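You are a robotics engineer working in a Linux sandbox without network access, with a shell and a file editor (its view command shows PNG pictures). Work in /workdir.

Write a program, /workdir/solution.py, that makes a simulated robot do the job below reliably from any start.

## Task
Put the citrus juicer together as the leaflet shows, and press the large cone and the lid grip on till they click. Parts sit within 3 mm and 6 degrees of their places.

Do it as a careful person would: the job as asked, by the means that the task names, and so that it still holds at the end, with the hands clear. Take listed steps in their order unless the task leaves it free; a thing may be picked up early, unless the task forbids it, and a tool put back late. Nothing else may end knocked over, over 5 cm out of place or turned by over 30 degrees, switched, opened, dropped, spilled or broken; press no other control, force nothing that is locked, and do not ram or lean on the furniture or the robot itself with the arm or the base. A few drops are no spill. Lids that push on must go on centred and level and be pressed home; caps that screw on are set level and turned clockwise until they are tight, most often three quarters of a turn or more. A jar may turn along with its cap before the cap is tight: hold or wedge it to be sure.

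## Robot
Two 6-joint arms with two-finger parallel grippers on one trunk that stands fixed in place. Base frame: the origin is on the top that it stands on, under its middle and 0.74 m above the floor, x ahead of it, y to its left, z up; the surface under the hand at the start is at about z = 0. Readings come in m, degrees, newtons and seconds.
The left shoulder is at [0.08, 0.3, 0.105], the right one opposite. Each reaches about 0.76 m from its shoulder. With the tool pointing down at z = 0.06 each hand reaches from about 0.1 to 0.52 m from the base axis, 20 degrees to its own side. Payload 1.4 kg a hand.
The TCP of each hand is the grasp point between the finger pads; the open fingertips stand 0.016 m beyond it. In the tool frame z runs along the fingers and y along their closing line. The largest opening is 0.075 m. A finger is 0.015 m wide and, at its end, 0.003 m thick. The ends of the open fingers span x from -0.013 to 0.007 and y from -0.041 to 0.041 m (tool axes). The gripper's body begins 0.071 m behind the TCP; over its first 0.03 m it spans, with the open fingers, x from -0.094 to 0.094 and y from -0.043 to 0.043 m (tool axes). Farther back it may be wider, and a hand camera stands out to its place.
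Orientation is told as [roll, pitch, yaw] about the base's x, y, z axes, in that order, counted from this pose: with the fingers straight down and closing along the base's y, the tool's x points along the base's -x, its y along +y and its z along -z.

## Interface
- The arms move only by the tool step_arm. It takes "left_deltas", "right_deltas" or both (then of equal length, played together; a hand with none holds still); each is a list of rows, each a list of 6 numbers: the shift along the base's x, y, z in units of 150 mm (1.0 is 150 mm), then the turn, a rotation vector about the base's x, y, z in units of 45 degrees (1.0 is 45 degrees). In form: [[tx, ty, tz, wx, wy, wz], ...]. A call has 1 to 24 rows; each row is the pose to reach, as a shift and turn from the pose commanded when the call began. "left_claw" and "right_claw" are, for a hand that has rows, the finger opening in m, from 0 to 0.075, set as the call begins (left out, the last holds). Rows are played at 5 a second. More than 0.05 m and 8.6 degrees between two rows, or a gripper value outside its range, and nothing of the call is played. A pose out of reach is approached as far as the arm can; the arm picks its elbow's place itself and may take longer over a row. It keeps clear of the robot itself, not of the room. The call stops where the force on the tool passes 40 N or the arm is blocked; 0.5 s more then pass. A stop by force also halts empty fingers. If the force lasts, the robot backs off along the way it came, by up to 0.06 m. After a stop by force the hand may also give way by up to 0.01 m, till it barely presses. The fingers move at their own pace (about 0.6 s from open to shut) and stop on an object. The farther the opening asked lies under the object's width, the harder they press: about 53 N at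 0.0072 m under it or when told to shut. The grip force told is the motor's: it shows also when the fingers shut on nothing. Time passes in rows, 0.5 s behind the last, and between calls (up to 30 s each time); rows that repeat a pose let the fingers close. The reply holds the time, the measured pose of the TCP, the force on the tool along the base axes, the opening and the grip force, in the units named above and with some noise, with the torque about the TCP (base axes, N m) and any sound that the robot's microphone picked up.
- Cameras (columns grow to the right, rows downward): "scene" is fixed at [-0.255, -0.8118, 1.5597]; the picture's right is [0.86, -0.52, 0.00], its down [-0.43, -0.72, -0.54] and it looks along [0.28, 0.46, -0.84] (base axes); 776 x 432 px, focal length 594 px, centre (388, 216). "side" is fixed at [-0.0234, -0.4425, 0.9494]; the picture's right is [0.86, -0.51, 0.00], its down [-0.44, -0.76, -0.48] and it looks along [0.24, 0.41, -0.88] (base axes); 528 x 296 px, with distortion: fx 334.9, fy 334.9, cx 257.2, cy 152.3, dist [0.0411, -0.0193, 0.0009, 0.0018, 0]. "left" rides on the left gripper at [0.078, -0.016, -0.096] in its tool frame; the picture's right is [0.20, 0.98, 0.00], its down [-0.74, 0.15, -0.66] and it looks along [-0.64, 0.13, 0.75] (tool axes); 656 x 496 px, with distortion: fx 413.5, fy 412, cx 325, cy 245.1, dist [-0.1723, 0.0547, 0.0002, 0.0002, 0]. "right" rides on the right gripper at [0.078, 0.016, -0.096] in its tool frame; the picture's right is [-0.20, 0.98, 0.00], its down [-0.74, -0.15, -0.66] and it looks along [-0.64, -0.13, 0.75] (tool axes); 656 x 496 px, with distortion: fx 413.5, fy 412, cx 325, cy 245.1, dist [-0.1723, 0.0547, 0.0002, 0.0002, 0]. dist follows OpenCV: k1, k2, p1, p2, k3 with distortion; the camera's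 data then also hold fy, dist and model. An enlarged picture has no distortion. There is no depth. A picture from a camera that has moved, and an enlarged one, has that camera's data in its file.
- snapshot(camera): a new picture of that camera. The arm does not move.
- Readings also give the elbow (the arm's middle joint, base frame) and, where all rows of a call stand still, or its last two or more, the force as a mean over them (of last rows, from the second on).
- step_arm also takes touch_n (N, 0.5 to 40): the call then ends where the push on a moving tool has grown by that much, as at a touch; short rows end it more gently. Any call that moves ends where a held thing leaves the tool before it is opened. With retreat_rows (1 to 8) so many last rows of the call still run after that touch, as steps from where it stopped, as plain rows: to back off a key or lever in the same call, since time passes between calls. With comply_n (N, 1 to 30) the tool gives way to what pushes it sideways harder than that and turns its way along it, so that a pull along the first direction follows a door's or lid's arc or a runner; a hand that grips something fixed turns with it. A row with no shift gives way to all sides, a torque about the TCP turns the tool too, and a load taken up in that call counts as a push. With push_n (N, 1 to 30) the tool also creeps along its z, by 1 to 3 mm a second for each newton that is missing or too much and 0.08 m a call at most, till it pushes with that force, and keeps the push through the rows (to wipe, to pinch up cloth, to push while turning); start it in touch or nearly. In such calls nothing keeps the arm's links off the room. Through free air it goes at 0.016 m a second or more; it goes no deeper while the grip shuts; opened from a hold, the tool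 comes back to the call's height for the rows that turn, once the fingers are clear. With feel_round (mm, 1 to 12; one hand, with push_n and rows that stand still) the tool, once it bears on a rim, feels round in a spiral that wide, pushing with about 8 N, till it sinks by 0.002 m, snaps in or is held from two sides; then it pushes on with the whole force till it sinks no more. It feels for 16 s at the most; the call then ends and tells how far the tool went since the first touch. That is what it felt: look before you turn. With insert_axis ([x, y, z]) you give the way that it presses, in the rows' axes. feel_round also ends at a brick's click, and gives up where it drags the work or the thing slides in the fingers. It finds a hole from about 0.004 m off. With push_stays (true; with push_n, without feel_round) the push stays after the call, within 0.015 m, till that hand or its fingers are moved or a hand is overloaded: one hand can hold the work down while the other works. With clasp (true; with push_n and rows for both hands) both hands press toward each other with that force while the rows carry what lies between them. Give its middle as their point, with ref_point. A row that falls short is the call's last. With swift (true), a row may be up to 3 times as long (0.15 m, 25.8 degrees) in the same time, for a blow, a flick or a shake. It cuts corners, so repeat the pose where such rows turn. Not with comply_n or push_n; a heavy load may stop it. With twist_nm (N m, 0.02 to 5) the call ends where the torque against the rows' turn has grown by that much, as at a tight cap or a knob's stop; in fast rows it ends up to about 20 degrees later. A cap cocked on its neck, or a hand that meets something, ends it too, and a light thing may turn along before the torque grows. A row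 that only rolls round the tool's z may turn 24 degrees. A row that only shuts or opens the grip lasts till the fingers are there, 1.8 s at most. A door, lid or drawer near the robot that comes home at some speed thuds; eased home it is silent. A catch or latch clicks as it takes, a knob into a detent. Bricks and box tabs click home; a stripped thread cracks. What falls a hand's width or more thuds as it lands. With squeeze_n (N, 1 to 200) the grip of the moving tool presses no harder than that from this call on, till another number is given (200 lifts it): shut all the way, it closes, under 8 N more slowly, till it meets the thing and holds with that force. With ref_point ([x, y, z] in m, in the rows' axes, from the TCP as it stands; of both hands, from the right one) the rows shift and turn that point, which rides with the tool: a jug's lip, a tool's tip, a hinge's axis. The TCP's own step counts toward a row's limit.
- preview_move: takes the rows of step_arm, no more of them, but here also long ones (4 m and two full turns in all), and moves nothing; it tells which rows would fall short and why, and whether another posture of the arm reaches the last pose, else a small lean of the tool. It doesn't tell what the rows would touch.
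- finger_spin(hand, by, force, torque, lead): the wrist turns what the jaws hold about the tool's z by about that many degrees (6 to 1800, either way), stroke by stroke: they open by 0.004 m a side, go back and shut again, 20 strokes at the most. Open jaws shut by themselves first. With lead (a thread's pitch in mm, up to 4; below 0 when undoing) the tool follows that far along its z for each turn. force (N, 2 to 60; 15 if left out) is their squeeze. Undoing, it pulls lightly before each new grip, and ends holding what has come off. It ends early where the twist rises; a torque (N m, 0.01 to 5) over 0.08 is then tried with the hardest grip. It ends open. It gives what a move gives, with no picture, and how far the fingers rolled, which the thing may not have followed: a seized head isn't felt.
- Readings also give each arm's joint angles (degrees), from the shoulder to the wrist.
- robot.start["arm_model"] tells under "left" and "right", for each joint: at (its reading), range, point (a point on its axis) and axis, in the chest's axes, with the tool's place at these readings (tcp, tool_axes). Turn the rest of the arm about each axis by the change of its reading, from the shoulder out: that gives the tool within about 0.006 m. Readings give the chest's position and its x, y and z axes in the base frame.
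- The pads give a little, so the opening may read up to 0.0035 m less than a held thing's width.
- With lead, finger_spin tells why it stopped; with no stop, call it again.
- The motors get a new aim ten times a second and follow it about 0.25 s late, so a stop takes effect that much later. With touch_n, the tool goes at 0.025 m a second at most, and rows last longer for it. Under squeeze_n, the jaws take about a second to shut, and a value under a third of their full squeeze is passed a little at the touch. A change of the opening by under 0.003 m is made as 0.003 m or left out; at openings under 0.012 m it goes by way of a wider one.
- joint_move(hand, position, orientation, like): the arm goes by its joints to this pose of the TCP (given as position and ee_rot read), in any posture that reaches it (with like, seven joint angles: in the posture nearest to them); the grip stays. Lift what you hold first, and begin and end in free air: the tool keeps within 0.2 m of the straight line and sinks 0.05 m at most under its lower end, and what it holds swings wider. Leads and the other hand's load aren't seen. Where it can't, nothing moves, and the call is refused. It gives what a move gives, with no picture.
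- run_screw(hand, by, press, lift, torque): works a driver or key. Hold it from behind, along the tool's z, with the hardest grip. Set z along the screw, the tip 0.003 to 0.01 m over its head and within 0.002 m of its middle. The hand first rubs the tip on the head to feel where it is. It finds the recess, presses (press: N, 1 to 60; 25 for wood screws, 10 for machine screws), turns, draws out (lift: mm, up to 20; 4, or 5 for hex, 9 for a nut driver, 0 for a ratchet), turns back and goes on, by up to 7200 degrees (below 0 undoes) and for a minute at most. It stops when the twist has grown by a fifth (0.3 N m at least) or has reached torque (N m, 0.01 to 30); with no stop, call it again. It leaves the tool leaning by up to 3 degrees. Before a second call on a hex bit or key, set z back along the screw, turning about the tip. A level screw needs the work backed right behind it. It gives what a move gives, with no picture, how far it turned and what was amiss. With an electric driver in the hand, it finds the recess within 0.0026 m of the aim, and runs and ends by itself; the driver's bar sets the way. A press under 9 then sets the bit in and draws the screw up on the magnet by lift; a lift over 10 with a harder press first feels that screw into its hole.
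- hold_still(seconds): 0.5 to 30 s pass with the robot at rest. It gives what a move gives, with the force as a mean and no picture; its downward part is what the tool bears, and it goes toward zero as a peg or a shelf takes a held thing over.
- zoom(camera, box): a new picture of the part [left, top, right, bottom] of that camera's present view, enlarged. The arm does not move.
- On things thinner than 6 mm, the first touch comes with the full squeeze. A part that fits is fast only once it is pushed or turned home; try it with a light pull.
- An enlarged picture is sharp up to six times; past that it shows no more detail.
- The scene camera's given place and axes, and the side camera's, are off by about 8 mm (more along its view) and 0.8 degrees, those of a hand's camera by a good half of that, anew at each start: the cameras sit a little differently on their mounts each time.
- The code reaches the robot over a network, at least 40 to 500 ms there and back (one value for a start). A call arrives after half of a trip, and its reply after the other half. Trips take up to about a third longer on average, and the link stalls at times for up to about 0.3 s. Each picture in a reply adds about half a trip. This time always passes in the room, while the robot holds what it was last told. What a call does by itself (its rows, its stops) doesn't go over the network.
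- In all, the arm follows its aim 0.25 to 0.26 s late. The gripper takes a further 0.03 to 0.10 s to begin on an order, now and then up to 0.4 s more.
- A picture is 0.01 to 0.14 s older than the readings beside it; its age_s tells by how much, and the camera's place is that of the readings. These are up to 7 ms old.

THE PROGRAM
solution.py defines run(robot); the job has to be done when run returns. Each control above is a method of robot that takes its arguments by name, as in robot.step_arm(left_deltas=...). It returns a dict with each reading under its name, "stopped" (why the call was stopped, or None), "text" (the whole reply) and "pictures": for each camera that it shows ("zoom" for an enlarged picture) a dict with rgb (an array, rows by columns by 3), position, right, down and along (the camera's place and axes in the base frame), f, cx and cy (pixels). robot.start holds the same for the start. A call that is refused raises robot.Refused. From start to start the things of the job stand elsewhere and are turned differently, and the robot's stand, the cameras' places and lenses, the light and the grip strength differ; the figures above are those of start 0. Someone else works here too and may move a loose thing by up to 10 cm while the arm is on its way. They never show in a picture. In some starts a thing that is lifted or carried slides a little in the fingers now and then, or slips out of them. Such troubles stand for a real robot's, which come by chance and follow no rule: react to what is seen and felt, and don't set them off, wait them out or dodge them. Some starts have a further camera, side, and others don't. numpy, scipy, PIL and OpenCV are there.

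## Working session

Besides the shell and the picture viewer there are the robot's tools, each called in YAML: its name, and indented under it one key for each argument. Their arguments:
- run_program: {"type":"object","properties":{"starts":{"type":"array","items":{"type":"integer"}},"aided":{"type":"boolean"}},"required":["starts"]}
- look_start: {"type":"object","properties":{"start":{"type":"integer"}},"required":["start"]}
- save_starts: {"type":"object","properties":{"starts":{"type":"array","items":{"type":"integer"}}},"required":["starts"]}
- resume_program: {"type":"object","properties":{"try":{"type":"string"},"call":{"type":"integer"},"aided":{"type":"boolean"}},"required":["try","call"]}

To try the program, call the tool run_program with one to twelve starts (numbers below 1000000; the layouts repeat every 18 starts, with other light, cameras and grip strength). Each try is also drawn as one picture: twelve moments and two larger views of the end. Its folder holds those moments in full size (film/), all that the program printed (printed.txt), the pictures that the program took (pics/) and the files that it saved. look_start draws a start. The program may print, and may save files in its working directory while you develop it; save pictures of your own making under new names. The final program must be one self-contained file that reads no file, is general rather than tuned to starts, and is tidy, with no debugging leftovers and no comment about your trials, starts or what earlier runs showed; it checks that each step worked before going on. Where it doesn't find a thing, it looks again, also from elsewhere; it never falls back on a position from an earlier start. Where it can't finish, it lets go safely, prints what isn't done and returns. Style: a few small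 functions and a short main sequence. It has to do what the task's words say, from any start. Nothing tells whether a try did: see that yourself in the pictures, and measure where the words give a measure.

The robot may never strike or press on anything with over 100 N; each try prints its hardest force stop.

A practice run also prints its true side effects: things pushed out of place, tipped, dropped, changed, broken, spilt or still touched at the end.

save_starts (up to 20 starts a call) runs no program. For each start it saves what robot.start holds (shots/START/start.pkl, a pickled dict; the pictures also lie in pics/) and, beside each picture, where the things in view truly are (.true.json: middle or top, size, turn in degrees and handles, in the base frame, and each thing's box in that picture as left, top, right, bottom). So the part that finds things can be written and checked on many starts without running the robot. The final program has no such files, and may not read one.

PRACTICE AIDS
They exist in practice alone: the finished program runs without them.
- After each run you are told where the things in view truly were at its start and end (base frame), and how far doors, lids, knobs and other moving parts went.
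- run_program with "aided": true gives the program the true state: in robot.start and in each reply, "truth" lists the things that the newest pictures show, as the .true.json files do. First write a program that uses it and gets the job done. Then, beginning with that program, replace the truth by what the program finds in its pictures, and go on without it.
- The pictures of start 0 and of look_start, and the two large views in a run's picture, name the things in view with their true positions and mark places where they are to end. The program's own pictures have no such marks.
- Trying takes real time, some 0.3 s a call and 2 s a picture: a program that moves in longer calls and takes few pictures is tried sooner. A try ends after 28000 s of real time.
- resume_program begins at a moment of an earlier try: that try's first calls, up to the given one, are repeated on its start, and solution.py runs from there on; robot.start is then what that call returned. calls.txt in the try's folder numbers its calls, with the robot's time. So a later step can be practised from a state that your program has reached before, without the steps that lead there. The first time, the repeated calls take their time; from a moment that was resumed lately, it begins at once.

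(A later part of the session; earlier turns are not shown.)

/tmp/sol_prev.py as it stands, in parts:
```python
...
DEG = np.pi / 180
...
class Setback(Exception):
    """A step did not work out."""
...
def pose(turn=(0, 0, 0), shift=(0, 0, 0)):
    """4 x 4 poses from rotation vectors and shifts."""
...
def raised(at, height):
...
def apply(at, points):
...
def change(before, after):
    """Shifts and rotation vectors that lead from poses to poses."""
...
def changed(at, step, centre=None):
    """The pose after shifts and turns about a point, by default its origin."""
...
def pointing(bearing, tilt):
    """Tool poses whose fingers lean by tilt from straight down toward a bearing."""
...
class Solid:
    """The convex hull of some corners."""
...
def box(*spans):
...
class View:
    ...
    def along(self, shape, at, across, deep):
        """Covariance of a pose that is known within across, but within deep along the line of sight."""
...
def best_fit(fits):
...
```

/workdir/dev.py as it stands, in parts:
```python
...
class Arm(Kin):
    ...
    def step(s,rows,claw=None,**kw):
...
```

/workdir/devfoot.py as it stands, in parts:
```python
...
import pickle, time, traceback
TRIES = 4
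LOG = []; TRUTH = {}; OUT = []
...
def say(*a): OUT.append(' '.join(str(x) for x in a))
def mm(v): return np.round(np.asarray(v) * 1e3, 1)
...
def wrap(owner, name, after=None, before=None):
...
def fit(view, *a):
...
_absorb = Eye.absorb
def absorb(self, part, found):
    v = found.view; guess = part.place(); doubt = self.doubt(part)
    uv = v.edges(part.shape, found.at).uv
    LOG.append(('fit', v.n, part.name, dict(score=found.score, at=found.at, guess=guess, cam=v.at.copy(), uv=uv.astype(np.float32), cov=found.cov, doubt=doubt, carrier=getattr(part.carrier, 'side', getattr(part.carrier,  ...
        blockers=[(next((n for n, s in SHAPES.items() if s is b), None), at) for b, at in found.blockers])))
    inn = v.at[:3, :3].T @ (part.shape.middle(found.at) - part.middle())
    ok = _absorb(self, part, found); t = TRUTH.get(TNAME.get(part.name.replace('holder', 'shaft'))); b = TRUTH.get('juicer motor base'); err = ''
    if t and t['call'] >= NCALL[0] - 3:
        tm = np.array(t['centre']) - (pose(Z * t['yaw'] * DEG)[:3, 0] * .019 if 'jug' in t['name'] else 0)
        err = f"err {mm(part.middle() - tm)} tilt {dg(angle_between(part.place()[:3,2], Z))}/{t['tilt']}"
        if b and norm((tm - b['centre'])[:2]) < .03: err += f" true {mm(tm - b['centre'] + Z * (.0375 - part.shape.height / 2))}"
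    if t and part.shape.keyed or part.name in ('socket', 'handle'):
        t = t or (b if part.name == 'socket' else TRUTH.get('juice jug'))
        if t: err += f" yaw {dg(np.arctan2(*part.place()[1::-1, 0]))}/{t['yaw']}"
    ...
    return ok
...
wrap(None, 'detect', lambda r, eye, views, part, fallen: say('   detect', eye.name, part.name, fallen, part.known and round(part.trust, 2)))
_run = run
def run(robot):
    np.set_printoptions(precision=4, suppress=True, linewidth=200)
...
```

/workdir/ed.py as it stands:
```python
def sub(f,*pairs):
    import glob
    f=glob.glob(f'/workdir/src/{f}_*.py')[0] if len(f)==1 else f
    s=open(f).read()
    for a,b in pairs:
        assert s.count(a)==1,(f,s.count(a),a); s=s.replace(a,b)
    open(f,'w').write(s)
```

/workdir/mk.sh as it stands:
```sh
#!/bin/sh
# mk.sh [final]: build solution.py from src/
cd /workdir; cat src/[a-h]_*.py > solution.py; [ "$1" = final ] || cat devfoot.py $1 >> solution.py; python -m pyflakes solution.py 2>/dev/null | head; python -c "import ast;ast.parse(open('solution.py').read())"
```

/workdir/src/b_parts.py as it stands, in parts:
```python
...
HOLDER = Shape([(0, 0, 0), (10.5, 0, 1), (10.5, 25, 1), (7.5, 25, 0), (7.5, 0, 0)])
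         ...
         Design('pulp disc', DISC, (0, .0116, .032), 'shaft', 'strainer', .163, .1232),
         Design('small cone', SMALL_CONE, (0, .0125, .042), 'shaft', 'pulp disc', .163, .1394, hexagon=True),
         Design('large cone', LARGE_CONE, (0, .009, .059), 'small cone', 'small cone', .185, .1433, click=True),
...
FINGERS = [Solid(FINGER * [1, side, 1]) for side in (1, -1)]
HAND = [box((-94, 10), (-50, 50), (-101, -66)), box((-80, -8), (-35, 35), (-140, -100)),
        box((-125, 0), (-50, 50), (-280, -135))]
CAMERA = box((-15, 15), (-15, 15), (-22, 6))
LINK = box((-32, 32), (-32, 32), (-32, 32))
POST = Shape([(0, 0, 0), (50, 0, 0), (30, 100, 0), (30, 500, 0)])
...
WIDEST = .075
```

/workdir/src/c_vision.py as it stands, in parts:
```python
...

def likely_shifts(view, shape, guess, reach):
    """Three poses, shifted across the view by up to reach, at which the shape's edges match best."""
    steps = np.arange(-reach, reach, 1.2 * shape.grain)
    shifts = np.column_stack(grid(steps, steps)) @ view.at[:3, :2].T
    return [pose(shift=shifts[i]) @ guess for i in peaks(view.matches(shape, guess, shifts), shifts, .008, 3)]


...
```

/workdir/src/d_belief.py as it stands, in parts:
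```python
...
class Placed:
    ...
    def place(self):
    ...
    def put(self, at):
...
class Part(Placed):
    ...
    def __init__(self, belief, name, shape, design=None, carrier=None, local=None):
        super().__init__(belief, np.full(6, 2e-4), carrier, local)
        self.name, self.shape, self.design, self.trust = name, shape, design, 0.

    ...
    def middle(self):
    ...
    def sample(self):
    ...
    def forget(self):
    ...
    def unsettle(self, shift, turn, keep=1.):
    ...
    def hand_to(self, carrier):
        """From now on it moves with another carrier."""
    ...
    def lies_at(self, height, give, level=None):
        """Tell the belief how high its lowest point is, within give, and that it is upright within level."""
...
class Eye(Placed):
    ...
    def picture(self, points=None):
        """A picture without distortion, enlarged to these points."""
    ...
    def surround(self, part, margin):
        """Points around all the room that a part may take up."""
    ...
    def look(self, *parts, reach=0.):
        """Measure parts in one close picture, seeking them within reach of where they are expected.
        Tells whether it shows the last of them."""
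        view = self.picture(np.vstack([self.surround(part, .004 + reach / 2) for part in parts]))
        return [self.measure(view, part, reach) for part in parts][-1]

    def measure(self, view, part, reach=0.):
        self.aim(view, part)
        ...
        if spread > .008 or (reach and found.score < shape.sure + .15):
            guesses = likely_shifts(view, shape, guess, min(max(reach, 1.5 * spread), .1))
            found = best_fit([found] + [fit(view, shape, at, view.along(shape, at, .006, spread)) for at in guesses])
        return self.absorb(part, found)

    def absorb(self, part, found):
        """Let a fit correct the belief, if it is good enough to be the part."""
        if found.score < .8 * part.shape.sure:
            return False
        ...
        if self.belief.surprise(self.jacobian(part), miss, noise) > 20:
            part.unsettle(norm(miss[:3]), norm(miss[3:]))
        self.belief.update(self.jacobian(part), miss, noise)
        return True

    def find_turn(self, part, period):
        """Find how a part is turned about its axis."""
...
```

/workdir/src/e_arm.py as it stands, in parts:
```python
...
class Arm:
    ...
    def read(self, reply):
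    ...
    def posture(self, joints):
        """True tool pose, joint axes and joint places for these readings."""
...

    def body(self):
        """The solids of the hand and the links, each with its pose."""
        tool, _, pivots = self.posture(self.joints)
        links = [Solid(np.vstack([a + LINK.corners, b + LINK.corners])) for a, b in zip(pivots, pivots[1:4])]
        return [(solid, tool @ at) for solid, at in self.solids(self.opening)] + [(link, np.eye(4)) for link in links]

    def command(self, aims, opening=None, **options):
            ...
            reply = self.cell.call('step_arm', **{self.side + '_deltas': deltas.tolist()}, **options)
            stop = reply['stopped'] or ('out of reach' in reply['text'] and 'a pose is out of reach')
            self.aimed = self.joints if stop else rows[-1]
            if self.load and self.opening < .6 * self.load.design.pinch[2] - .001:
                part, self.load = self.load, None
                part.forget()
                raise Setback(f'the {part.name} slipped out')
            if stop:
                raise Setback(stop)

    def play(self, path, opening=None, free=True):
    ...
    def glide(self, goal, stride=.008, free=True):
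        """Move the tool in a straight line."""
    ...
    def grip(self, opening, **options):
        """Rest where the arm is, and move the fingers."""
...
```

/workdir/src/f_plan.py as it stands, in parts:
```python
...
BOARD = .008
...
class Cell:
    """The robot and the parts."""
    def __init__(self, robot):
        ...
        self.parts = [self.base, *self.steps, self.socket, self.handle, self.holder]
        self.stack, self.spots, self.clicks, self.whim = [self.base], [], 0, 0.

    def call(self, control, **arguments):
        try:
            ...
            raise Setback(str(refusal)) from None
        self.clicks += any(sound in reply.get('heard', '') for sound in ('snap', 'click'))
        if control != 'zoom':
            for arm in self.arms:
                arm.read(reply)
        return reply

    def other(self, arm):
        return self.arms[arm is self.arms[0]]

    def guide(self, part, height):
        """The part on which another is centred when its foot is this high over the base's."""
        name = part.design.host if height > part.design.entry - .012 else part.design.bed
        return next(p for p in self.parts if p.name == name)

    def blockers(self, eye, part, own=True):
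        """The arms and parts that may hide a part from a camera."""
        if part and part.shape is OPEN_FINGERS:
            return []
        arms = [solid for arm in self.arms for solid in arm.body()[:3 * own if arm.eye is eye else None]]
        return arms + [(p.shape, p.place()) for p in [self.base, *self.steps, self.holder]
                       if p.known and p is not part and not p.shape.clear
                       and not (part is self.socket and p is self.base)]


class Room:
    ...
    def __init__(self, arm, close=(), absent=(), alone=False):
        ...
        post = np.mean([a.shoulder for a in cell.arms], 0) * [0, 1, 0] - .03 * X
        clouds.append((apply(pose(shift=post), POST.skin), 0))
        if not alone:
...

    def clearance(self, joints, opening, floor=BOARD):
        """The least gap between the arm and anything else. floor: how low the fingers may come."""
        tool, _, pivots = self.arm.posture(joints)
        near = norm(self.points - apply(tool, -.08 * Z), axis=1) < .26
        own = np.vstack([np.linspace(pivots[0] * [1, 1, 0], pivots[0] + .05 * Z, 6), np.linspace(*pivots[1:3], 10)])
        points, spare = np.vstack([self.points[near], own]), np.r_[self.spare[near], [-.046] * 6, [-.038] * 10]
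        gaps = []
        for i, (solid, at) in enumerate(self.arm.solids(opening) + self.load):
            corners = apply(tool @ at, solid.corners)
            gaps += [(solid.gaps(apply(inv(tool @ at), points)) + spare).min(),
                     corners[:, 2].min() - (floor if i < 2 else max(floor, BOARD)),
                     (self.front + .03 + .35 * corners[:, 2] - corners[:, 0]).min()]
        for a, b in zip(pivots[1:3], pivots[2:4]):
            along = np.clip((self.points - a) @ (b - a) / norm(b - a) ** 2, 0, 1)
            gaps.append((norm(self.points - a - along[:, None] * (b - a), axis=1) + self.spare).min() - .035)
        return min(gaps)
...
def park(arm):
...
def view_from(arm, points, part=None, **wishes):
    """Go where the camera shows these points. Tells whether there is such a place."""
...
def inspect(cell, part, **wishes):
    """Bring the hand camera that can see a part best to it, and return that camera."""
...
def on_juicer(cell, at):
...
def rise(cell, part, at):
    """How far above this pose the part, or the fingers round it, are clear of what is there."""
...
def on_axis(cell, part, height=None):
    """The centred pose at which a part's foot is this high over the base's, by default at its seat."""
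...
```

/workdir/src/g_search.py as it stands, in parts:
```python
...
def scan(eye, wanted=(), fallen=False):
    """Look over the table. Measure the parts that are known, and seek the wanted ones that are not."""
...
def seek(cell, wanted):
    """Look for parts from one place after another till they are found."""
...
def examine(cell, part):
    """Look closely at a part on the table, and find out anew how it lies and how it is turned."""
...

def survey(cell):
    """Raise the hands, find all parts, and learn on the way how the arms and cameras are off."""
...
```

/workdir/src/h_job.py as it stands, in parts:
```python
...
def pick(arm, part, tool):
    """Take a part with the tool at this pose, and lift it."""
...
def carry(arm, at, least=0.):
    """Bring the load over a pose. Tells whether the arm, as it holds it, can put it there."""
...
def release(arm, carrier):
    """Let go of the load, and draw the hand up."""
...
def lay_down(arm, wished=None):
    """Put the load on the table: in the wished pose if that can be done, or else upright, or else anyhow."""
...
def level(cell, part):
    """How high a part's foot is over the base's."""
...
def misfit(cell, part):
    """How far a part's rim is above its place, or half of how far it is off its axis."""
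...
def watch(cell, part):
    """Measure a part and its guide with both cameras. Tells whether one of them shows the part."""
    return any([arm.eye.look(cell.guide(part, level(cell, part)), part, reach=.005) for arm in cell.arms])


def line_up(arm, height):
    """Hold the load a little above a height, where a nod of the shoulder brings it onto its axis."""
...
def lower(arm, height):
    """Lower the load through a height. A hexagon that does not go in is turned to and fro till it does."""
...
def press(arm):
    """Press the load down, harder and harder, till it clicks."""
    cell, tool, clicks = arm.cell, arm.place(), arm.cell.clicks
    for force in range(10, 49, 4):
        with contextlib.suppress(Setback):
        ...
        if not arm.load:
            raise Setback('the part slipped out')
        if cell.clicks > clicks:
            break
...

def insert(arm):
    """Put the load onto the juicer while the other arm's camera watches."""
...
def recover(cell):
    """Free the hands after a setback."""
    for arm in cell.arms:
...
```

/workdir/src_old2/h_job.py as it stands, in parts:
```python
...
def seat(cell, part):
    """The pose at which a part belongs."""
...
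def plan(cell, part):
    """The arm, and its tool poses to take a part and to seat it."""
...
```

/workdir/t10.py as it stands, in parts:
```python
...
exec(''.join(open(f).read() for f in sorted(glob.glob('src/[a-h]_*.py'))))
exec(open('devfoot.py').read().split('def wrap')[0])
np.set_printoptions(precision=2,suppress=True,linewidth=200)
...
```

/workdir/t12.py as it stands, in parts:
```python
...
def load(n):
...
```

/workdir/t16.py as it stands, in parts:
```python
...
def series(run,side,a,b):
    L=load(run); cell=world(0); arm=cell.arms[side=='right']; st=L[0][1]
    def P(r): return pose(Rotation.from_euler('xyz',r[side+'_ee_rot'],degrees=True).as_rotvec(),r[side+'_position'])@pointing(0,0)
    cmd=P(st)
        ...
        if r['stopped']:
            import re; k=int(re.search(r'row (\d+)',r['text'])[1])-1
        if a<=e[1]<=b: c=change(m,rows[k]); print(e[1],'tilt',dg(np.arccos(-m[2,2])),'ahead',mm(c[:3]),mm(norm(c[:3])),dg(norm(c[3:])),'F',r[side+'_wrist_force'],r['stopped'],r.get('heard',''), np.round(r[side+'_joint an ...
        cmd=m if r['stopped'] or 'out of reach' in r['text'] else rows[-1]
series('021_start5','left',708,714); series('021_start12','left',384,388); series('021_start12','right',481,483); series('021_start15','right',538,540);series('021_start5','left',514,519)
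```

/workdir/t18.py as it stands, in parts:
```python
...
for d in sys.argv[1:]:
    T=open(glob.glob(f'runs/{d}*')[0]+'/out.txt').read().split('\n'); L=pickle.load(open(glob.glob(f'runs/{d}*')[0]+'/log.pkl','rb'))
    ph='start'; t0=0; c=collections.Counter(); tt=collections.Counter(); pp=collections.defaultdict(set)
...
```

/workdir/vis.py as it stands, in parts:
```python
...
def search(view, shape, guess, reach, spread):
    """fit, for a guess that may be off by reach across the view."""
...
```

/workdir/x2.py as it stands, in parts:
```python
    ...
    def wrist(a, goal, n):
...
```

```bash
cd /workdir; cat > t19.py <<'E'
from t10 import *
import re
for d in sorted(glob.glob('runs/0*')):
  try: L=pickle.load(open(d+'/log.pkl','rb'))
  except Exception: continue
  st=[e for e in L if e[0]=='start']
  if not st or int(d[5:8])<13: continue
  for side in ('left','right'):
    def P(r): return pose(Rotation.from_euler('xyz',r[side+'_ee_rot'],degrees=True).as_rotvec(),r[side+'_position'])@pointing(0,0)
    cmd=P(st[0][1]); prev=cmd; nb=0
    for e in L:
        if e[0]!='call' or side+'_deltas' not in e[3]: continue
        dl=np.array(e[3][side+'_deltas'])*np.repeat([.15,45*DEG],3); r=e[4]; m=P(r); rows=changed(cmd,dl); k=len(dl)-1
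        if r['stopped']:
            g=re.search(r'row (\d+)',r['text']); k=int(g[1])-1 if g else k
        lag=[int(norm((x-prev)[:3,3])*1e3) for x in rows[:k+1]]
        bl='blocked' in (r['stopped'] or '')
        nb=nb+1 if bl else 0
        if (bl and nb<3) or (not r['stopped'] and norm((rows[k]-m)[:3,3])>.055): print(d[5:],e[1],'BLOCK' if bl else '',f'{k+1}/{len(dl)}',lag[-6:],'ang',int(norm(change(prev,rows[k])[3:])/DEG),'moved',mm(norm((m-prev)[:3,3])),'F',r[side+'_wrist_force'][2],r.get('heard',''),[x for x in e[3] if 'delta' not in x])
        cmd=m if r['stopped'] or 'out of reach' in r['text'] else rows[-1]; prev=m
E
python t19.py | cut -c1-130 | head -70
```

```text
016_start13 456  5/5 [54, 61, 67, 73, 73] ang 14 moved 1.7 F 13.7  []
016_start13 457  5/5 [78, 84, 90, 96, 96] ang 19 moved 2.2 F 16.9  []
016_start13 458  5/5 [100, 106, 112, 118, 118] ang 24 moved 3.7 F 21.1  []
016_start13 459  5/5 [120, 126, 133, 139, 139] ang 29 moved 5.6 F 24.2  []
016_start13 460  5/5 [141, 147, 154, 160, 160] ang 33 moved 2.3 F 28.7 snap []
016_start13 461 BLOCK 5/5 [163, 169, 174, 180, 180] ang 39 moved 14.6 F 2.6  []
016_start15 397  5/5 [46, 51, 55, 60, 60] ang 12 moved 1.6 F 13.2  []
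016_start15 398  5/5 [64, 69, 74, 79, 79] ang 16 moved 2.4 F 14.7  []
016_start15 399  5/5 [82, 86, 91, 96, 96] ang 20 moved 3.3 F 20.2  []
016_start15 400  5/5 [98, 103, 108, 113, 113] ang 24 moved 5.4 F 24.0 snap []
016_start15 401  5/5 [114, 120, 125, 131, 131] ang 28 moved 1.4 F 29.6  []
016_start15 402  5/5 [134, 138, 143, 147, 147] ang 33 moved 1.1 F 34.9  []
016_start15 403 BLOCK 5/5 [151, 155, 159, 163, 163] ang 37 moved 12.9 F 1.0  []
017_start13 464  5/5 [30, 45, 60, 74, 74] ang 15 moved 3.9 F 13.1  []
017_start13 465  3/3 [84, 97, 97] ang 19 moved 2.1 F 17.6  []
017_start13 466  3/3 [107, 119, 119] ang 24 moved 3.6 F 21.9  []
017_start13 467  3/3 [128, 140, 140] ang 29 moved 6.3 F 24.6 snap []
017_start13 558  6/6 [15, 31, 46, 61, 75, 75] ang 16 moved 4.4 F 14.0  []
017_start13 559  3/3 [85, 99, 99] ang 21 moved 2.8 F 15.4 snap []
017_start15 484  4/4 [30, 46, 61, 61] ang 13 moved 2.3 F 13.7  []
017_start15 485  3/3 [69, 79, 79] ang 16 moved 1.9 F 17.4  []
017_start15 486  3/3 [87, 97, 97] ang 20 moved 3.7 F 20.3  []
017_start15 487  3/3 [103, 113, 113] ang 24 moved 5.5 F 23.6 snap []
017_start15 620  5/5 [21, 37, 52, 67, 67] ang 15 moved 11.9 F 13.0  []
017_start15 621  3/3 [70, 84, 84] ang 17 moved 2.5 F 18.3  []
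017_start15 622  3/3 [92, 103, 103] ang 23 moved 4.2 F 21.5  []
017_start15 623  3/3 [110, 122, 122] ang 28 moved 4.0 F 22.4  []
017_start15 624  3/3 [130, 140, 140] ang 33 moved 1.2 F 30.1  []
017_start15 625  3/3 [149, 158, 158] ang 38 moved 1.1 F 34.5  []
017_start15 626 BLOCK 3/3 [165, 174, 174] ang 43 moved 11.3 F -0.3  []
017_start15 627 BLOCK 13/15 [117, 130, 142, 154, 165, 175] ang 47 moved 1.4 F 2.7  []
019_start5 416  5/5 [23, 41, 58, 76, 76] ang 15 moved 4.2 F 12.0  []
019_start5 417  3/3 [86, 100, 100] ang 20 moved 2.2 F 17.4  []
019_start5 418  3/3 [110, 123, 123] ang 25 moved 3.7 F 21.3  []
019_start5 419  3/3 [132, 145, 145] ang 30 moved 6.2 F 25.7 snap []
021_start12 384  5/5 [18, 33, 47, 61, 61] ang 13 moved 3.9 F 12.1  []
021_start12 385  3/3 [68, 79, 79] ang 17 moved 1.8 F 19.0  []
021_start12 386  3/3 [87, 97, 97] ang 21 moved 3.2 F 20.9  []
021_start12 387  3/3 [104, 114, 114] ang 25 moved 5.1 F 24.9  []
021_start12 388  3/3 [121, 132, 132] ang 29 moved 1.9 F 31.3 snap []
021_start12 481  5/5 [21, 38, 55, 71, 71] ang 16 moved 4.4 F 10.5  []
021_start12 482  3/3 [79, 92, 92] ang 20 moved 2.2 F 16.9  []
021_start12 483  3/3 [102, 113, 113] ang 26 moved 6.9 F 20.3 snap []
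021_start15 440  5/5 [21, 37, 53, 68, 68] ang 14 moved 3.3 F 15.7  []
021_start15 441  3/3 [77, 89, 89] ang 18 moved 2.4 F 17.8  []
021_start15 442  3/3 [98, 109, 109] ang 23 moved 7.4 F 21.6 snap []
021_start15 536  5/5 [19, 34, 49, 63, 63] ang 14 moved 2.3 F 12.5  []
021_start15 537  3/3 [72, 82, 82] ang 18 moved 1.8 F 16.1  []
021_start15 538  3/3 [90, 100, 100] ang 22 moved 3.7 F 19.9  []
021_start15 539  3/3 [107, 118, 118] ang 27 moved 4.3 F 23.5  []
021_start15 540  3/3 [126, 136, 136] ang 32 moved 1.7 F 30.0 snap []
021_start5 515  5/5 [21, 38, 55, 72, 72] ang 15 moved 4.1 F 9.7  []
021_start5 516  3/3 [81, 94, 94] ang 19 moved 1.7 F 18.2  []
021_start5 517  3/3 [104, 116, 116] ang 24 moved 3.9 F 20.8  []
021_start5 518  3/3 [124, 136, 136] ang 28 moved 5.3 F 25.1  []
021_start5 519  3/3 [145, 157, 157] ang 33 moved 1.9 F 31.3 snap []
021_start5 676  6/6 [21, 39, 56, 73, 89, 89] ang 18 moved 4.5 F 13.2  []
021_start5 677  3/3 [102, 119, 119] ang 24 moved 4.4 F 17.4  []
021_start5 678 BLOCK 3/3 [131, 146, 146] ang 30 moved 7.3 F 0.8  []
021_start5 679 BLOCK 11/11 [109, 126, 142, 158, 173, 173] ang 39 moved 1.6 F 1.7  []
021_start5 707  6/6 [22, 40, 59, 76, 94, 94] ang 19 moved 5.4 F 16.0  []
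021_start5 708  3/3 [107, 125, 125] ang 25 moved 8.3 F 19.8  []
021_start5 709 BLOCK 3/3 [137, 155, 155] ang 30 moved 12.0 F 2.7  []
021_start5 710 BLOCK 12/12 [122, 138, 153, 168, 183, 183] ang 40 moved 0.5 F 1.8  []
021_start5 738  7/7 [37, 53, 69, 84, 100, 100] ang 20 moved 7.3 F 14.8  []
021_start5 739 BLOCK 3/3 [114, 134, 134] ang 26 moved 6.6 F 1.3  []
021_start5 740 BLOCK 11/11 [103, 119, 135, 150, 165, 165] ang 35 moved 1.3 F 2.1  []
021_start5 769  7/7 [37, 54, 70, 86, 102, 102] ang 20 moved 9.7 F 14.2  []
021_start5 770 BLOCK 3/3 [116, 138, 138] ang 26 moved 8.7 F 0.9  []
021_start5 771 BLOCK 11/11 [106, 123, 139, 155, 170, 170] ang 36 moved 0.6 F 0.9  []
```

```bash
cd /workdir; cat > e6.py <<'E'
from ed import sub
sub('b',("""box((-80, -8), (-35, 35), (-140, -100)),
        box((-125, 0), (-50, 50), (-280, -135))]""","box((-80, -8), (-35, 35), (-200, -100))]"),
 ("'shaft', 'pulp disc', .163, .1394, hexagon=True),","'shaft', 'pulp disc', .163, .1394, gape=.009,\n                hexagon=True),"))
sub('c',('''def likely_shifts(view, shape, guess, reach):
    """Three poses, shifted across the view by up to reach, at which the shape's edges match best."""''',
'''def likely_shifts(view, shape, guess, reach, plane):
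    """Three poses, shifted along two axes by up to reach, at which the shape's edges match best."""'''),
 ("@ view.at[:3, :2].T","@ plane"))
sub('d',("self.name, self.shape, self.design, self.trust = name, shape, design, 0.","self.name, self.shape, self.design, self.trust, self.clicked = name, shape, design, 0., False"),
('''        """Measure parts in one close picture, seeking them within reach of where they are expected.
        Tells whether it shows the last of them."""
        view = self.picture(np.vstack([self.surround(part, .004 + reach / 2) for part in parts]))
        return [self.measure(view, part, reach) for part in parts][-1]
''','''        """Measure parts in one close picture. The last is sought within reach of where it is expected.
        Tells whether the picture shows that one."""
        view = self.picture(np.vstack([self.surround(part, .004 + reach * .7) for part in parts]))
        for part in parts[:-1]:
            self.measure(view, part)
        return self.measure(view, parts[-1], reach)
'''),
('''            guesses = likely_shifts(view, shape, guess, min(max(reach, 1.5 * spread), .1))
            found = best_fit([found] + [fit(view, shape, at, view.along(shape, at, .006, spread)) for at in guesses])
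        return self.absorb(part, found)

    def absorb(self, part, found):
        """Let a fit correct the belief, if it is good enough to be the part."""
''','''            plane = view.at[:3, :2].T if isinstance(part.carrier, Arm) else np.array([X, Y])
            guesses = likely_shifts(view, shape, guess, min(max(reach, 1.5 * spread), .11), plane)
            fits = [fit(view, shape, at, view.along(shape, at, .006, max(spread, reach / 6))) for at in guesses]
            found = best_fit([found] + [far for far in fits if far.score > found.score + .04])
        return self.absorb(part, found, sought=reach > 0)

    def absorb(self, part, found, sought=True):
        """Let a fit correct the belief, if it is good enough to be the part. A part of the juicer
        is taken to be far from its place only if it was sought, and then the whole juicer is."""
'''),
('''            part.unsettle(norm(miss[:3]), norm(miss[3:]))
''','''            fast = part in self.cell.stack or part is self.cell.socket
            if fast and not sought:
                return False
            (self.cell.base if fast else part).unsettle(norm(miss[:3]), norm(miss[3:]))
'''))
sub('e',('''    def body(self):
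        """The solids of the hand and the links, each with its pose."""
        tool, _, pivots = self.posture(self.joints)
        links = [Solid(np.vstack([a + LINK.corners, b + LINK.corners])) for a, b in zip(pivots, pivots[1:4])]
''','''    def skeleton(self, joints):
        """The tool's pose, and the line through the links up to the motor that juts out of the wrist."""
        tool, axes, points = self.posture(joints)
        return tool, np.vstack([points[:5], points[4] + .03 * axes[4] * np.sign(axes[4] @ (points[4] - points[5]))])

    def body(self):
        """The solids of the hand and the links, each with its pose."""
        tool, pivots = self.skeleton(self.joints)
        links = [Solid(np.vstack([a + LINK.corners, b + LINK.corners])) for a, b in zip(pivots, pivots[1:])]
'''),
("stop = reply['stopped'] or ('out of reach' in reply['text'] and 'a pose is out of reach')\n","stop = reply['stopped'] or ('out of reach' in reply['text'] and 'a pose is out of reach')\n"),
('''                part, self.load = self.load, None
                part.forget()
                raise Setback(f'the {part.name} slipped out')
            if stop:
                raise Setback(stop)
''','''                part, self.load = self.load, None
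                self.cell.lose(part)
                raise Setback(f'the {part.name} slipped out')
            if stop or 'leant on' in reply['text']:
                raise Setback(stop or 'an arm touched something')
'''))
sub('f',("self.stack, self.spots, self.clicks, self.whim = [self.base], [], 0, 0.","self.stack, self.spots, self.whim = [self.base], [], 0."),
('''        self.clicks += any(sound in reply.get('heard', '') for sound in ('snap', 'click'))
        if control != 'zoom':
            for arm in self.arms:
                arm.read(reply)
        return reply
''','''        for arm in self.arms:
            if control != 'zoom':
                arm.read(reply)
            if arm.load and any(sound in reply.get('heard', '') for sound in ('snap', 'click')):
                arm.load.clicked = on_juicer(self, arm.load.place())
        return reply

    def lose(self, part):
        """A part has left the fingers. Over the juicer it has most likely fallen to its seat."""
        if on_juicer(self, part.place()):
            part.hand_to(self.base)
            part.put(on_axis(self, part))
            part.unsettle(.007, 8 * DEG)
        else:
            part.forget()
'''),
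("if p.known and p is not part and not p.shape.clear\n","if p.known and p is not part and (part is self.shaft or not p.shape.clear)\n"),
("clouds.append((apply(pose(shift=post), POST.skin), 0))","clouds.append((apply(pose(shift=post), POST.skin), -.02))"),
("        tool, _, pivots = self.arm.posture(joints)\n        near","        tool, pivots = self.arm.skeleton(joints)\n        near"),
("""        gaps = []
        for i, (solid, at) in enumerate""","""        gaps = [self.behind_front(pivots) - .045]
        for i, (solid, at) in enumerate"""),
("""max(floor, BOARD)),
                     (self.front + .03 + .35 * corners[:, 2] - corners[:, 0]).min()]
        for a, b in zip(pivots[1:3], pivots[2:4]):""","""max(floor, BOARD)), self.behind_front(corners)]
        for a, b in zip(pivots[1:], pivots[2:]):"""),
("+ self.spare).min() - .035)","+ self.spare).min() - .042)"),
('''    def clearance(self, joints''','''    def behind_front(self, points):
        """How far points stay back from where the leaflet may stand."""
        return (self.front + .03 + .35 * points[:, 2] - points[:, 0]).min()

    def clearance(self, joints'''))
s=open('src/g_search.py').read()
s=s[:s.index('def survey(cell)')]+'''def marker(cell):
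    """The part of the juicer that shows best where it stands."""
    return max(cell.stack, key=lambda part: part.shape.radius * (not part.shape.clear))


def has_moved(eye):
    """Measure where the juicer stands, and tell whether that is far from where it stood."""
    cell, before = eye.cell, eye.cell.base.middle()
    if not (eye.look(marker(cell), reach=.02) or eye.look(marker(cell), reach=.11)):
        raise Setback('the juicer is not where it was')
    if norm(cell.base.middle() - before) < .02:
        return False
    cell.base.lies_at(0, .001, .3 * DEG)
    if cell.jug in cell.stack:
        eye.find_turn(cell.handle, 360 * DEG)
    elif cell.shaft not in cell.stack:
        eye.find_turn(cell.socket, 60 * DEG)
    return True


def wake(cell):
    """Raise the hands, and learn from the fingers in the pictures how the cameras sit."""
    for arm in cell.arms:
        arm.glide(pose(shift=arm.place()[:3, 3] * [1, 1, 0] + .2 * Z) @ pointing(0, 22 * DEG), .02)
        arm.eye.look(arm.fingers)
    for arm in cell.arms:
        park(arm)
        arm.eye.look(arm.fingers)


def survey(cell):
    """Find the parts, and learn by looks at the base from several places how the arms are off."""
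    wanted = [cell.base, cell.holder, *cell.steps[1:]]
    scan(cell.scene, wanted)
    seek(cell, [cell.base])
    for arm in cell.arms[::-1]:
        park(cell.other(arm))
        for aside in (-30 * DEG, 30 * DEG):
            view_from(arm, cell.base.sample(), cell.base, slope=45 * DEG + aside / 3, aside=aside)
            if not arm.eye.look(cell.base, reach=.02):
                cell.base.forget()
                raise Setback('the base is not where it was')
            scan(arm.eye, wanted)
        arm.eye.find_turn(cell.socket, 60 * DEG)
    with contextlib.suppress(Setback):
        seek(cell, wanted)
    seek(cell, [cell.holder, cell.jug])
    cell.shaft.local, cell.holder.shape = cell.holder.place(), HOLDER
    cell.shaft.unsettle(.005, 3 * DEG)
    examine(cell, cell.jug)
'''
open('src/g_search.py','w').write(s)
sub('h',('''    return any([arm.eye.look(cell.guide(part, level(cell, part)), part, reach=.005) for arm in cell.arms])
''','''    guides = dict.fromkeys([cell.stack[-1], cell.guide(part, level(cell, part))])
    return any([arm.eye.look(*guides, part, reach=.005) for arm in cell.arms])


def seated(cell, part):
    """Whether a part that stands free on the juicer is home."""
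    shown = watch(cell, part)
    return part.clicked if part.design.click else shown and misfit(cell, part) < .005
'''),
("    cell, tool, clicks = arm.cell, arm.place(), arm.cell.clicks\n","    part, tool = arm.load, arm.place()\n"),
("""            raise Setback('the part slipped out')
        if cell.clicks > clicks:""","""            raise Setback(f'the {part.name} slipped out')
        if part.clicked:"""))
s=open('src/h_job.py').read()
s=s[:s.index('def insert(arm)')]+'''def hover(arm):
    """Hold the load over the juicer, with the other arm's camera on both, and see that its host is in order."""
    cell, part, watcher = arm.cell, arm.load, arm.cell.other(arm)
    host = cell.guide(part, part.design.entry)
    for _ in range(3):
        if not carry(arm, on_axis(cell, part)):
            raise Setback(f'the {part.name} has turned in the fingers')
        view_from(watcher, np.vstack([part.sample(), host.sample()]), part, slope=25 * DEG, distance=.3)
        if not has_moved(watcher.eye):
            break
    host.unsettle(.002, 2 * DEG)
    part.unsettle(.004, 5 * DEG)
    watch(cell, part)
    if host is cell.stack[-1] and misfit(cell, host) > .007:
        cell.stack.pop()
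        raise Setback(f'the {host.name} has left its seat')


def insert(arm):
    """Put the load onto the juicer."""
    cell, part, design = arm.cell, arm.load, arm.load.design
    hover(arm)
    height = design.entry
    for _ in range(4):
        line_up(arm, height)
        lower(arm, height)
        part.unsettle(.001, DEG)
        watch(cell, part)
        if design.click and not part.clicked and level(cell, part) < design.seat + .008:
            press(arm)
        if part.clicked if design.click else misfit(cell, part) < .004:
            break
        height = np.clip(level(cell, part) + .002, design.seat + .007, design.entry)
    else:
        if level(cell, part) > design.seat + .01:
            arm.glide(raised(arm.place(), rise(cell, part, part.place())), free=False)
            raise Setback(f'the {part.name} does not go on')
    release(arm, cell.base)
    if not seated(cell, part):
        raise Setback(f'the {part.name} does not sit right')
    cell.stack.append(part)


# ---------------------------------------------------------------- the job

TRIES = 10


def advance(cell):
    """Bring the next part to its place, or to a pose on the table from which it gets there."""
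    part = cell.steps[len(cell.stack) - 1]
    if part.carrier is cell.base:
        inspect(cell, part, slope=30 * DEG)
        if seated(cell, part):
            return cell.stack.append(part)
    seek(cell, [part])
    if part.carrier is None:
        examine(cell, part)
    arm, tool, station = plan(cell, part)
    pick(arm, part, tool)
    return insert(arm) if station is None else lay_down(arm, station)


def recover(cell):
    """Free the hands after a setback, and see whether the juicer still stands where it did."""
    for arm in cell.arms:
        with contextlib.suppress(Setback):
            if arm.load:
                lay_down(arm)
            elif arm.opening < WIDEST - .002:
                arm.grip(arm.opening + .02)
                arm.glide(raised(arm.place(), .03), free=False)


def persist(cell, step, done):
    """Repeat a step till it is done. After each setback there is more whim in its choices."""
    cell.whim = 0.
    for _ in range(TRIES):
        try:
            step(cell)
        except Setback as setback:
            print(f'{setback}; trying again')
            cell.whim = min(cell.whim + .1, .4)
            recover(cell)
        if done():
            return
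    raise Setback('giving up')


def run(robot):
    cell = Cell(robot)
    with contextlib.suppress(Setback):
        wake(cell)
    try:
        persist(cell, survey, lambda: cell.shaft.known and cell.handle.known)
        for part in cell.steps:
            persist(cell, advance, lambda: part in cell.stack)
    except Setback:
        print('Not done:', ', '.join(part.name for part in cell.steps if part not in cell.stack))
        recover(cell)
    for arm in cell.arms:
        with contextlib.suppress(Setback):
            park(arm)
'''
open('src/h_job.py','w').write(s)
sub('h',("Free the hands after a setback, and see whether the juicer still stands where it did.","Free the hands after a setback."))
sub('devfoot.py',("def absorb(self, part, found):","def absorb(self, part, found, **k):"),("ok = _absorb(self, part, found);","ok = _absorb(self, part, found, **k);"),
("_run = run\n","wrap(Belief, 'surprise', lambda r, *a: r > 20 and say('   SURPRISE', round(r)))\nwrap(None, 'has_moved', lambda r, *a: r and say('!! MOVED   the juicer has moved'))\n_run = run\n"),("TRIES = 4","TRIES = 5"))
E
python e6.py; ./mk.sh; time python t10.py 0 1 5 8 14 15
```

```text
0 [ 0.4 -0. ] shaft l30 | jug l35 | colla l30 | strai r30 | pulp l30 | small r30 | large l35 | lid r45 | lid r40 17
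1 [0.4  0.01] shaft r30 | jug l35 | colla l30 | strai r30 | pulp l30 | small r30 | large l35 | lid r45 | lid r20 -> [ 0.44 -0.19] [-0. -1.  0.] r15 -> [ 0.44 -0.19] [-0.   -0.94  0.35] r32 61
5 [0.41 0.01] shaft l30 | jug l35 | colla l30 | strai r30 | pulp l30 | small l30 | large l35 | lid r45 | lid r30 -> [0.34 0.13] [0.5  0.87 0.  ] l40 60
8 [ 0.36 -0.1 ] shaft r25 | jug l40 | colla r20 | strai r25 | pulp l35 | small r25 | large l40 | lid r40 | lid r35 17
14 [0.33 0.21] shaft l20 | jug l30 | colla l40 | strai l25 | pulp l20 | small l25 | large l30 | lid l40 | lid l45 16
15 [0.38 0.01] shaft l25 | jug l30 | colla l25 | strai r30 | pulp l30 | small l30 | large l35 | lid r45 | lid r40 16
real	3m7.643s
user	3m7.452s
sys	0m0.300s
```

```bash
cd /workdir; python - <<'E'
from ed import sub
sub('h',("    host.unsettle(.002, 2 * DEG)\n","    if host in cell.stack:\n        host.unsettle(.002, 2 * DEG)\n"))
E
./mk.sh
```

```text
(no output)
```

run_program:
  starts: [36,37,39,44,50,52]
  aided: true

```text
start 36: the program ran to its end; ended at 1107 s after 544 calls; force stops 0; side effects: none; picture: runs/022_start36/film.png
truly, at the start (base frame, m): juicer motor base middle [0.399, -0.002, 0.038], turned -80.0 degrees; drive shaft middle [0.255, 0.159, 0.062], turned -85.0 degrees; juice jug middle [0.249, 0.348, 0.051], turned -111.0 degrees; green collar middle [0.325, 0.186, 0.015], turned 65.0 degrees; white strainer middle [0.297, -0.355, 0.028], turned -90.0 degrees; pulp disc middle [0.468, 0.221, 0.017], turned 10.0 degrees; small cone middle [0.202, -0.181, 0.03], turned 148.0 degrees; juicer lid middle [0.445, -0.21, 0.045], turned -90.0 degrees; large cone middle [0.418, 0.401, 0.037], turned -66.0 degrees; lid grip middle [0.445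, -0.342, 0.019], turned -15.0 degrees; blue drying board middle [0.365, 0.288, 0.017], turned -85.0 degrees; blue drying board middle [0.375, -0.28, 0.004], turned -90.0 degrees; red napkin middle [0.308, -0.572, 0.021], its own corners [[0.313, -0.552, 0.001], [0.404, -0.596, 0.002], [0.371, -0.49, 0.001], [0.207, -0.534, 0.001]], 33% lying open; juicer leaflet middle [0.669, -0.011, 0.133], turned -90.0 degrees
truly, at the end (base frame, m): juicer motor base middle [0.399, -0.002, 0.038], turned -80.0 degrees; drive shaft middle [0.399, -0.002, 0.109], turned -80.0 degrees; juice jug middle [0.382, 0.007, 0.098], turned 154.0 degrees; white strainer middle [0.399, -0.002, 0.14], turned -49.0 degrees; pulp disc middle [0.399, -0.001, 0.132], turned -25.0 degrees; small cone middle [0.4, -0.002, 0.163], turned 100.0 degrees; juicer lid middle [0.398, -0.002, 0.19], turned -62.0 degrees; large cone middle [0.4, -0.002, 0.172], turned -118.0 degrees; lid grip middle [0.398, -0.002, 0.225], turned 42.0 degrees; blue drying board middle [0.375, -0.28, 0.004], turned -90.0 degrees; blue drying board middle [0.365, 0.288, 0.017], turned -85.0 degrees; red napkin middle [0.308, -0.572, 0.021], its own corners [[0.313, -0.552, 0.001], [0.404, -0.596, 0.002], [0.371, -0.49, 0.001], [0.207, -0.534, 0.001]], 33% lying open
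the jug is not where it was; trying again
the strainer slipped out; trying again
calls 544 t 1107.2 cpu 113

start 37: the program ran to its end; ended at 1236 s after 543 calls; force stops 0; side effects: none; picture: runs/022_start37/film.png
truly, at the start (base frame, m): juicer motor base middle [0.395, 0.005, 0.038], turned -96.0 degrees; drive shaft middle [0.254, 0.17, 0.062], turned -89.0 degrees; juice jug middle [0.247, 0.408, 0.051], turned -62.0 degrees; green collar middle [0.336, 0.231, 0.015], turned 12.0 degrees; white strainer middle [0.293, -0.342, 0.028], turned -90.0 degrees; pulp disc middle [0.439, 0.161, 0.017], turned 177.0 degrees; small cone middle [0.216, -0.173, 0.031], turned -147.0 degrees; juicer lid middle [0.44, -0.196, 0.045], turned -90.0 degrees; large cone middle [0.415, 0.349, 0.037], turned -130.0 degrees; lid grip middle [0.528, -0.453, 0.016], turned 1.0 degrees; blue drying board middle [0.372, 0.292, 0.017], turned -89.0 degrees; blue drying board middle [0.371, -0.266, 0.004], turned -90.0 degrees; red napkin middle [0.308, -0.572, 0.021], its own corners [[0.313, -0.552, 0.001], [0.404, -0.596, 0.002], [0.371, -0.49, 0.001], [0.207, -0.534, 0.001]], 33% lying open; juicer leaflet middle [0.665, -0.033, 0.133], turned -93.0 degrees
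truly, at the end (base frame, m): juicer motor base middle [0.395, 0.005, 0.038], turned -96.0 degrees; drive shaft middle [0.396, 0.006, 0.109], turned -94.0 degrees; juice jug middle [0.378, -0.002, 0.098], turned -157.0 degrees; green collar middle [0.396, 0.006, 0.109], turned -19.0 degrees; white strainer middle [0.396, 0.006, 0.14], turned -47.0 degrees; pulp disc middle [0.396, 0.006, 0.132], turned 145.0 degrees; small cone middle [0.397, 0.006, 0.163], turned -95.0 degrees; juicer lid middle [0.396, 0.005, 0.19], turned -62.0 degrees; large cone middle [0.397, 0.006, 0.172], turned 167.0 degrees; lid grip middle [0.445, -0.192, 0.024], turned -22.0 degrees; blue drying board middle [0.372, 0.292, 0.017], turned -89.0 degrees; blue drying board middle [0.371, -0.266, 0.004], turned -90.0 degrees; red napkin middle [0.308, -0.572, 0.021], its own corners [[0.313, -0.552, 0.001], [0.404, -0.596, 0.002], [0.371, -0.49, 0.001], [0.207, -0.534, 0.001]], 33% lying open
the lid grip is not where it was; trying again
the lid grip is not where it was; trying again
the lid grip is not where it was; trying again
Not done: lid grip
calls 543 t 1235.5 cpu 191

start 39: the program ran to its end; ended at 966 s after 458 calls; force stops 0; side effects: none; picture: runs/022_start39/film.png
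truly, at the start (base frame, m): juicer motor base middle [0.332, -0.038, 0.038], turned -100.0 degrees; drive shaft middle [0.18, 0.141, 0.062], turned -94.0 degrees; juice jug middle [0.24, 0.361, 0.051], turned -16.0 degrees; green collar middle [0.275, 0.19, 0.015], turned -138.0 degrees; white strainer middle [0.228, -0.41, 0.028], turned -91.0 degrees; pulp disc middle [0.384, 0.167, 0.017], turned 83.0 degrees; small cone middle [0.15, -0.197, 0.031], turned -19.0 degrees; juicer lid middle [0.379, -0.268, 0.045], turned -91.0 degrees; large cone middle [0.495, 0.325, 0.034], turned 78.0 degrees; lid grip middle [0.437, -0.414, 0.019], turned 98.0 degrees; blue drying board middle [0.308, 0.252, 0.017], turned -94.0 degrees; blue drying board middle [0.307, -0.336, 0.004], turned -91.0 degrees; juicer leaflet middle [0.612, -0.014, 0.133], turned -89.0 degrees; red napkin middle [0.258, -0.622, 0.021], its own corners [[0.263, -0.602, 0.001], [0.354, -0.646, 0.002], [0.321, -0.54, 0.001], [0.157, -0.584, 0.001]], 33% lying open
truly, at the end (base frame, m): juicer motor base middle [0.332, -0.038, 0.038], turned -100.0 degrees; drive shaft middle [0.332, -0.038, 0.109], turned -99.0 degrees; juice jug middle [0.323, -0.056, 0.098], turned -117.0 degrees; green collar middle [0.186, 0.224, 0.015], turned -138.0 degrees; white strainer middle [0.228, -0.41, 0.028], turned -91.0 degrees; pulp disc middle [0.384, 0.167, 0.017], turned 83.0 degrees; small cone middle [0.15, -0.197, 0.031], turned -19.0 degrees; juicer lid middle [0.379, -0.268, 0.045], turned -91.0 degrees; large cone middle [0.495, 0.325, 0.034], turned 78.0 degrees; lid grip middle [0.437, -0.414, 0.019], turned 98.0 degrees; blue drying board middle [0.307, -0.336, 0.004], turned -91.0 degrees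; blue drying board middle [0.308, 0.252, 0.017], turned -94.0 degrees; red napkin middle [0.258, -0.622, 0.021], its own corners [[0.263, -0.602, 0.001], [0.354, -0.646, 0.002], [0.321, -0.54, 0.001], [0.157, -0.584, 0.001]], 33% lying open
the collar is not where it was; trying again
the collar is nowhere to be seen; trying again
the collar is nowhere to be seen; trying again
the collar is nowhere to be seen; trying again
the collar is nowhere to be seen; trying again
Not done: collar, strainer, pulp disc, small cone, large cone, lid, lid grip
calls 458 t 965.8 cpu 89

start 44: the program ran to its end; ended at 1046 s after 526 calls; force stops 0; side effects: none; picture: runs/022_start44/film.png
truly, at the start (base frame, m): juicer motor base middle [0.36, -0.098, 0.038], turned -89.0 degrees; drive shaft middle [0.255, 0.06, 0.062], turned -90.0 degrees; juice jug middle [0.245, 0.301, 0.051], turned 146.0 degrees; green collar middle [0.348, 0.135, 0.015], turned 131.0 degrees; white strainer middle [0.265, -0.452, 0.028], turned -95.0 degrees; pulp disc middle [0.465, 0.09, 0.017], turned -90.0 degrees; small cone middle [0.139, 0.02, 0.023], turned -163.0 degrees; juicer lid middle [0.425, -0.32, 0.045], turned -95.0 degrees; large cone middle [0.532, 0.273, 0.037], turned 41.0 degrees; lid grip middle [0.387, -0.508, 0.019], turned -62.0 degrees; blue drying board middle [0.375, 0.18, 0.017], turned -90.0 degrees; blue drying board middle [0.349, -0.384, 0.004], turned -95.0 degrees; juicer leaflet middle [0.663, -0.079, 0.133], turned -90.0 degrees; red napkin middle [0.308, -0.672, 0.021], its own corners [[0.313, -0.652, 0.001], [0.404, -0.696, 0.002], [0.371, -0.59, 0.001], [0.207, -0.634, 0.001]], 33% lying open
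truly, at the end (base frame, m): juicer motor base middle [0.36, -0.098, 0.038], turned -89.0 degrees; drive shaft middle [0.361, -0.099, 0.109], turned -146.0 degrees; juice jug middle [0.367, -0.08, 0.098], turned 72.0 degrees; green collar middle [0.361, -0.099, 0.109], turned 100.0 degrees; white strainer middle [0.361, -0.098, 0.14], turned -141.0 degrees; pulp disc middle [0.362, -0.1, 0.132], turned -120.0 degrees; small cone middle [0.362, -0.099, 0.163], turned 153.0 degrees; juicer lid middle [0.361, -0.098, 0.19], turned -61.0 degrees; large cone middle [0.362, -0.099, 0.172], turned -16.0 degrees; lid grip middle [0.361, -0.098, 0.225], turned 1.0 degrees; blue drying board middle [0.349, -0.384, 0.004], turned -95.0 degrees; blue drying board middle [0.375, 0.18, 0.017], turned -90.0 degrees; red napkin middle [0.308, -0.672, 0.021], its own corners [[0.313, -0.652, 0.001], [0.404, -0.696, 0.002], [0.371, -0.59, 0.001], [0.207, -0.634, 0.001]], 33% lying open
the juicer is not where it was; trying again
the juicer is not where it was; trying again
calls 526 t 1046.4 cpu 117

start 50: the program ran to its end; ended at 1077 s after 480 calls; force stops 0; side effects: none; picture: runs/022_start50/film.png
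truly, at the start (base frame, m): juicer motor base middle [0.326, 0.215, 0.038], turned 4.0 degrees; drive shaft middle [0.244, 0.369, 0.062], turned -85.0 degrees; juice jug middle [0.228, 0.595, 0.051], turned 127.0 degrees; green collar middle [0.349, 0.356, 0.015], turned -132.0 degrees; white strainer middle [0.278, -0.158, 0.028], turned -90.0 degrees; pulp disc middle [0.451, 0.418, 0.017], turned -85.0 degrees; small cone middle [0.221, 0.076, 0.031], turned -116.0 degrees; juicer lid middle [0.425, -0.013, 0.045], turned -90.0 degrees; large cone middle [0.408, 0.629, 0.037], turned -73.0 degrees; lid grip middle [0.499, -0.174, 0.019], turned -96.0 degrees; red napkin middle [0.308, -0.372, 0.021], its own corners [[0.313, -0.352, 0.001], [0.404, -0.396, 0.002], [0.371, -0.29, 0.001], [0.207, -0.334, 0.001]], 33% lying open; blue drying board middle [0.353, 0.499, 0.017], turned -85.0 degrees; blue drying board middle [0.355, -0.083, 0.004], turned -90.0 degrees; juicer leaflet middle [0.654, 0.223, 0.133], turned -92.0 degrees
truly, at the end (base frame, m): juicer motor base middle [0.326, 0.215, 0.038], turned 4.0 degrees; drive shaft middle [0.327, 0.215, 0.109], turned -116.0 degrees; juice jug middle [0.339, 0.228, 0.098], turned 47.0 degrees; green collar middle [0.327, 0.214, 0.109], turned -86.0 degrees; white strainer middle [0.327, 0.214, 0.14], turned -49.0 degrees; pulp disc middle [0.327, 0.214, 0.132], turned -118.0 degrees; small cone middle [0.328, 0.215, 0.163], turned -54.0 degrees; juicer lid middle [0.327, 0.214, 0.19], turned -64.0 degrees; large cone middle [0.328, 0.215, 0.172], turned -135.0 degrees; lid grip middle [0.327, 0.214, 0.225], turned -77.0 degrees; red napkin middle [0.308, -0.372, 0.021], its own corners [[0.313, -0.352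, 0.001], [0.404, -0.396, 0.002], [0.371, -0.29, 0.001], [0.207, -0.334, 0.001]], 33% lying open; blue drying board middle [0.353, 0.499, 0.017], turned -85.0 degrees; blue drying board middle [0.355, -0.083, 0.004], turned -90.0 degrees; juicer leaflet middle [0.654, 0.223, 0.133], turned -92.0 degrees
calls 480 t 1076.7 cpu 95

start 52: the program ran to its end; ended at 1012 s after 502 calls; force stops 0; side effects: none; picture: runs/022_start52/film.png
truly, at the start (base frame, m): juicer motor base middle [0.385, 0.097, 0.038], turned -1.0 degrees; drive shaft middle [0.257, 0.276, 0.062], turned -89.0 degrees; juice jug middle [0.21, 0.475, 0.051], turned -51.0 degrees; green collar middle [0.324, 0.284, 0.015], turned -167.0 degrees; white strainer middle [0.263, -0.27, 0.028], turned 180.0 degrees; pulp disc middle [0.444, 0.313, 0.017], turned -136.0 degrees; small cone middle [0.232, -0.07, 0.031], turned 46.0 degrees; juicer lid middle [0.445, -0.11, 0.045], turned -90.0 degrees; large cone middle [0.527, 0.48, 0.037], turned -119.0 degrees; lid grip middle [0.494, -0.304, 0.019], turned 116.0 degrees; blue drying board middle [0.375, 0.398, 0.017], turned -89.0 degrees; blue drying board middle [0.375, -0.18, 0.004], turned -90.0 degrees; red napkin middle [0.308, -0.472, 0.021], its own corners [[0.313, -0.452, 0.001], [0.404, -0.496, 0.002], [0.371, -0.39, 0.001], [0.207, -0.434, 0.001]], 33% lying open; juicer leaflet middle [0.665, 0.123, 0.133], turned -93.0 degrees
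truly, at the end (base frame, m): juicer motor base middle [0.385, 0.097, 0.038], turned -1.0 degrees; drive shaft middle [0.386, 0.097, 0.109], turned -61.0 degrees; juice jug middle [0.373, 0.083, 0.098], turned -135.0 degrees; green collar middle [0.386, 0.096, 0.109], turned 158.0 degrees; white strainer middle [0.386, 0.096, 0.14], turned -102.0 degrees; pulp disc middle [0.385, 0.097, 0.132], turned -166.0 degrees; small cone middle [0.416, 0.072, 0.155], turned 52.0 degrees; juicer lid middle [0.387, 0.095, 0.19], turned -74.0 degrees; large cone middle [0.423, 0.067, 0.155], turned -127.0 degrees; lid grip middle [0.387, 0.095, 0.225], turned 161.0 degrees; red napkin middle [0.308, -0.472, 0.021], its own corners [[0.313, -0.452, 0.001], [0.404, -0.496, 0.002], [0.371, -0.39, 0.001], [0.207, -0.434, 0.001]], 33% lying open; blue drying board middle [0.375, 0.398, 0.017], turned -89.0 degrees; blue drying board middle [0.375, -0.18, 0.004], turned -90.0 degrees
calls 502 t 1012.4 cpu 109
```

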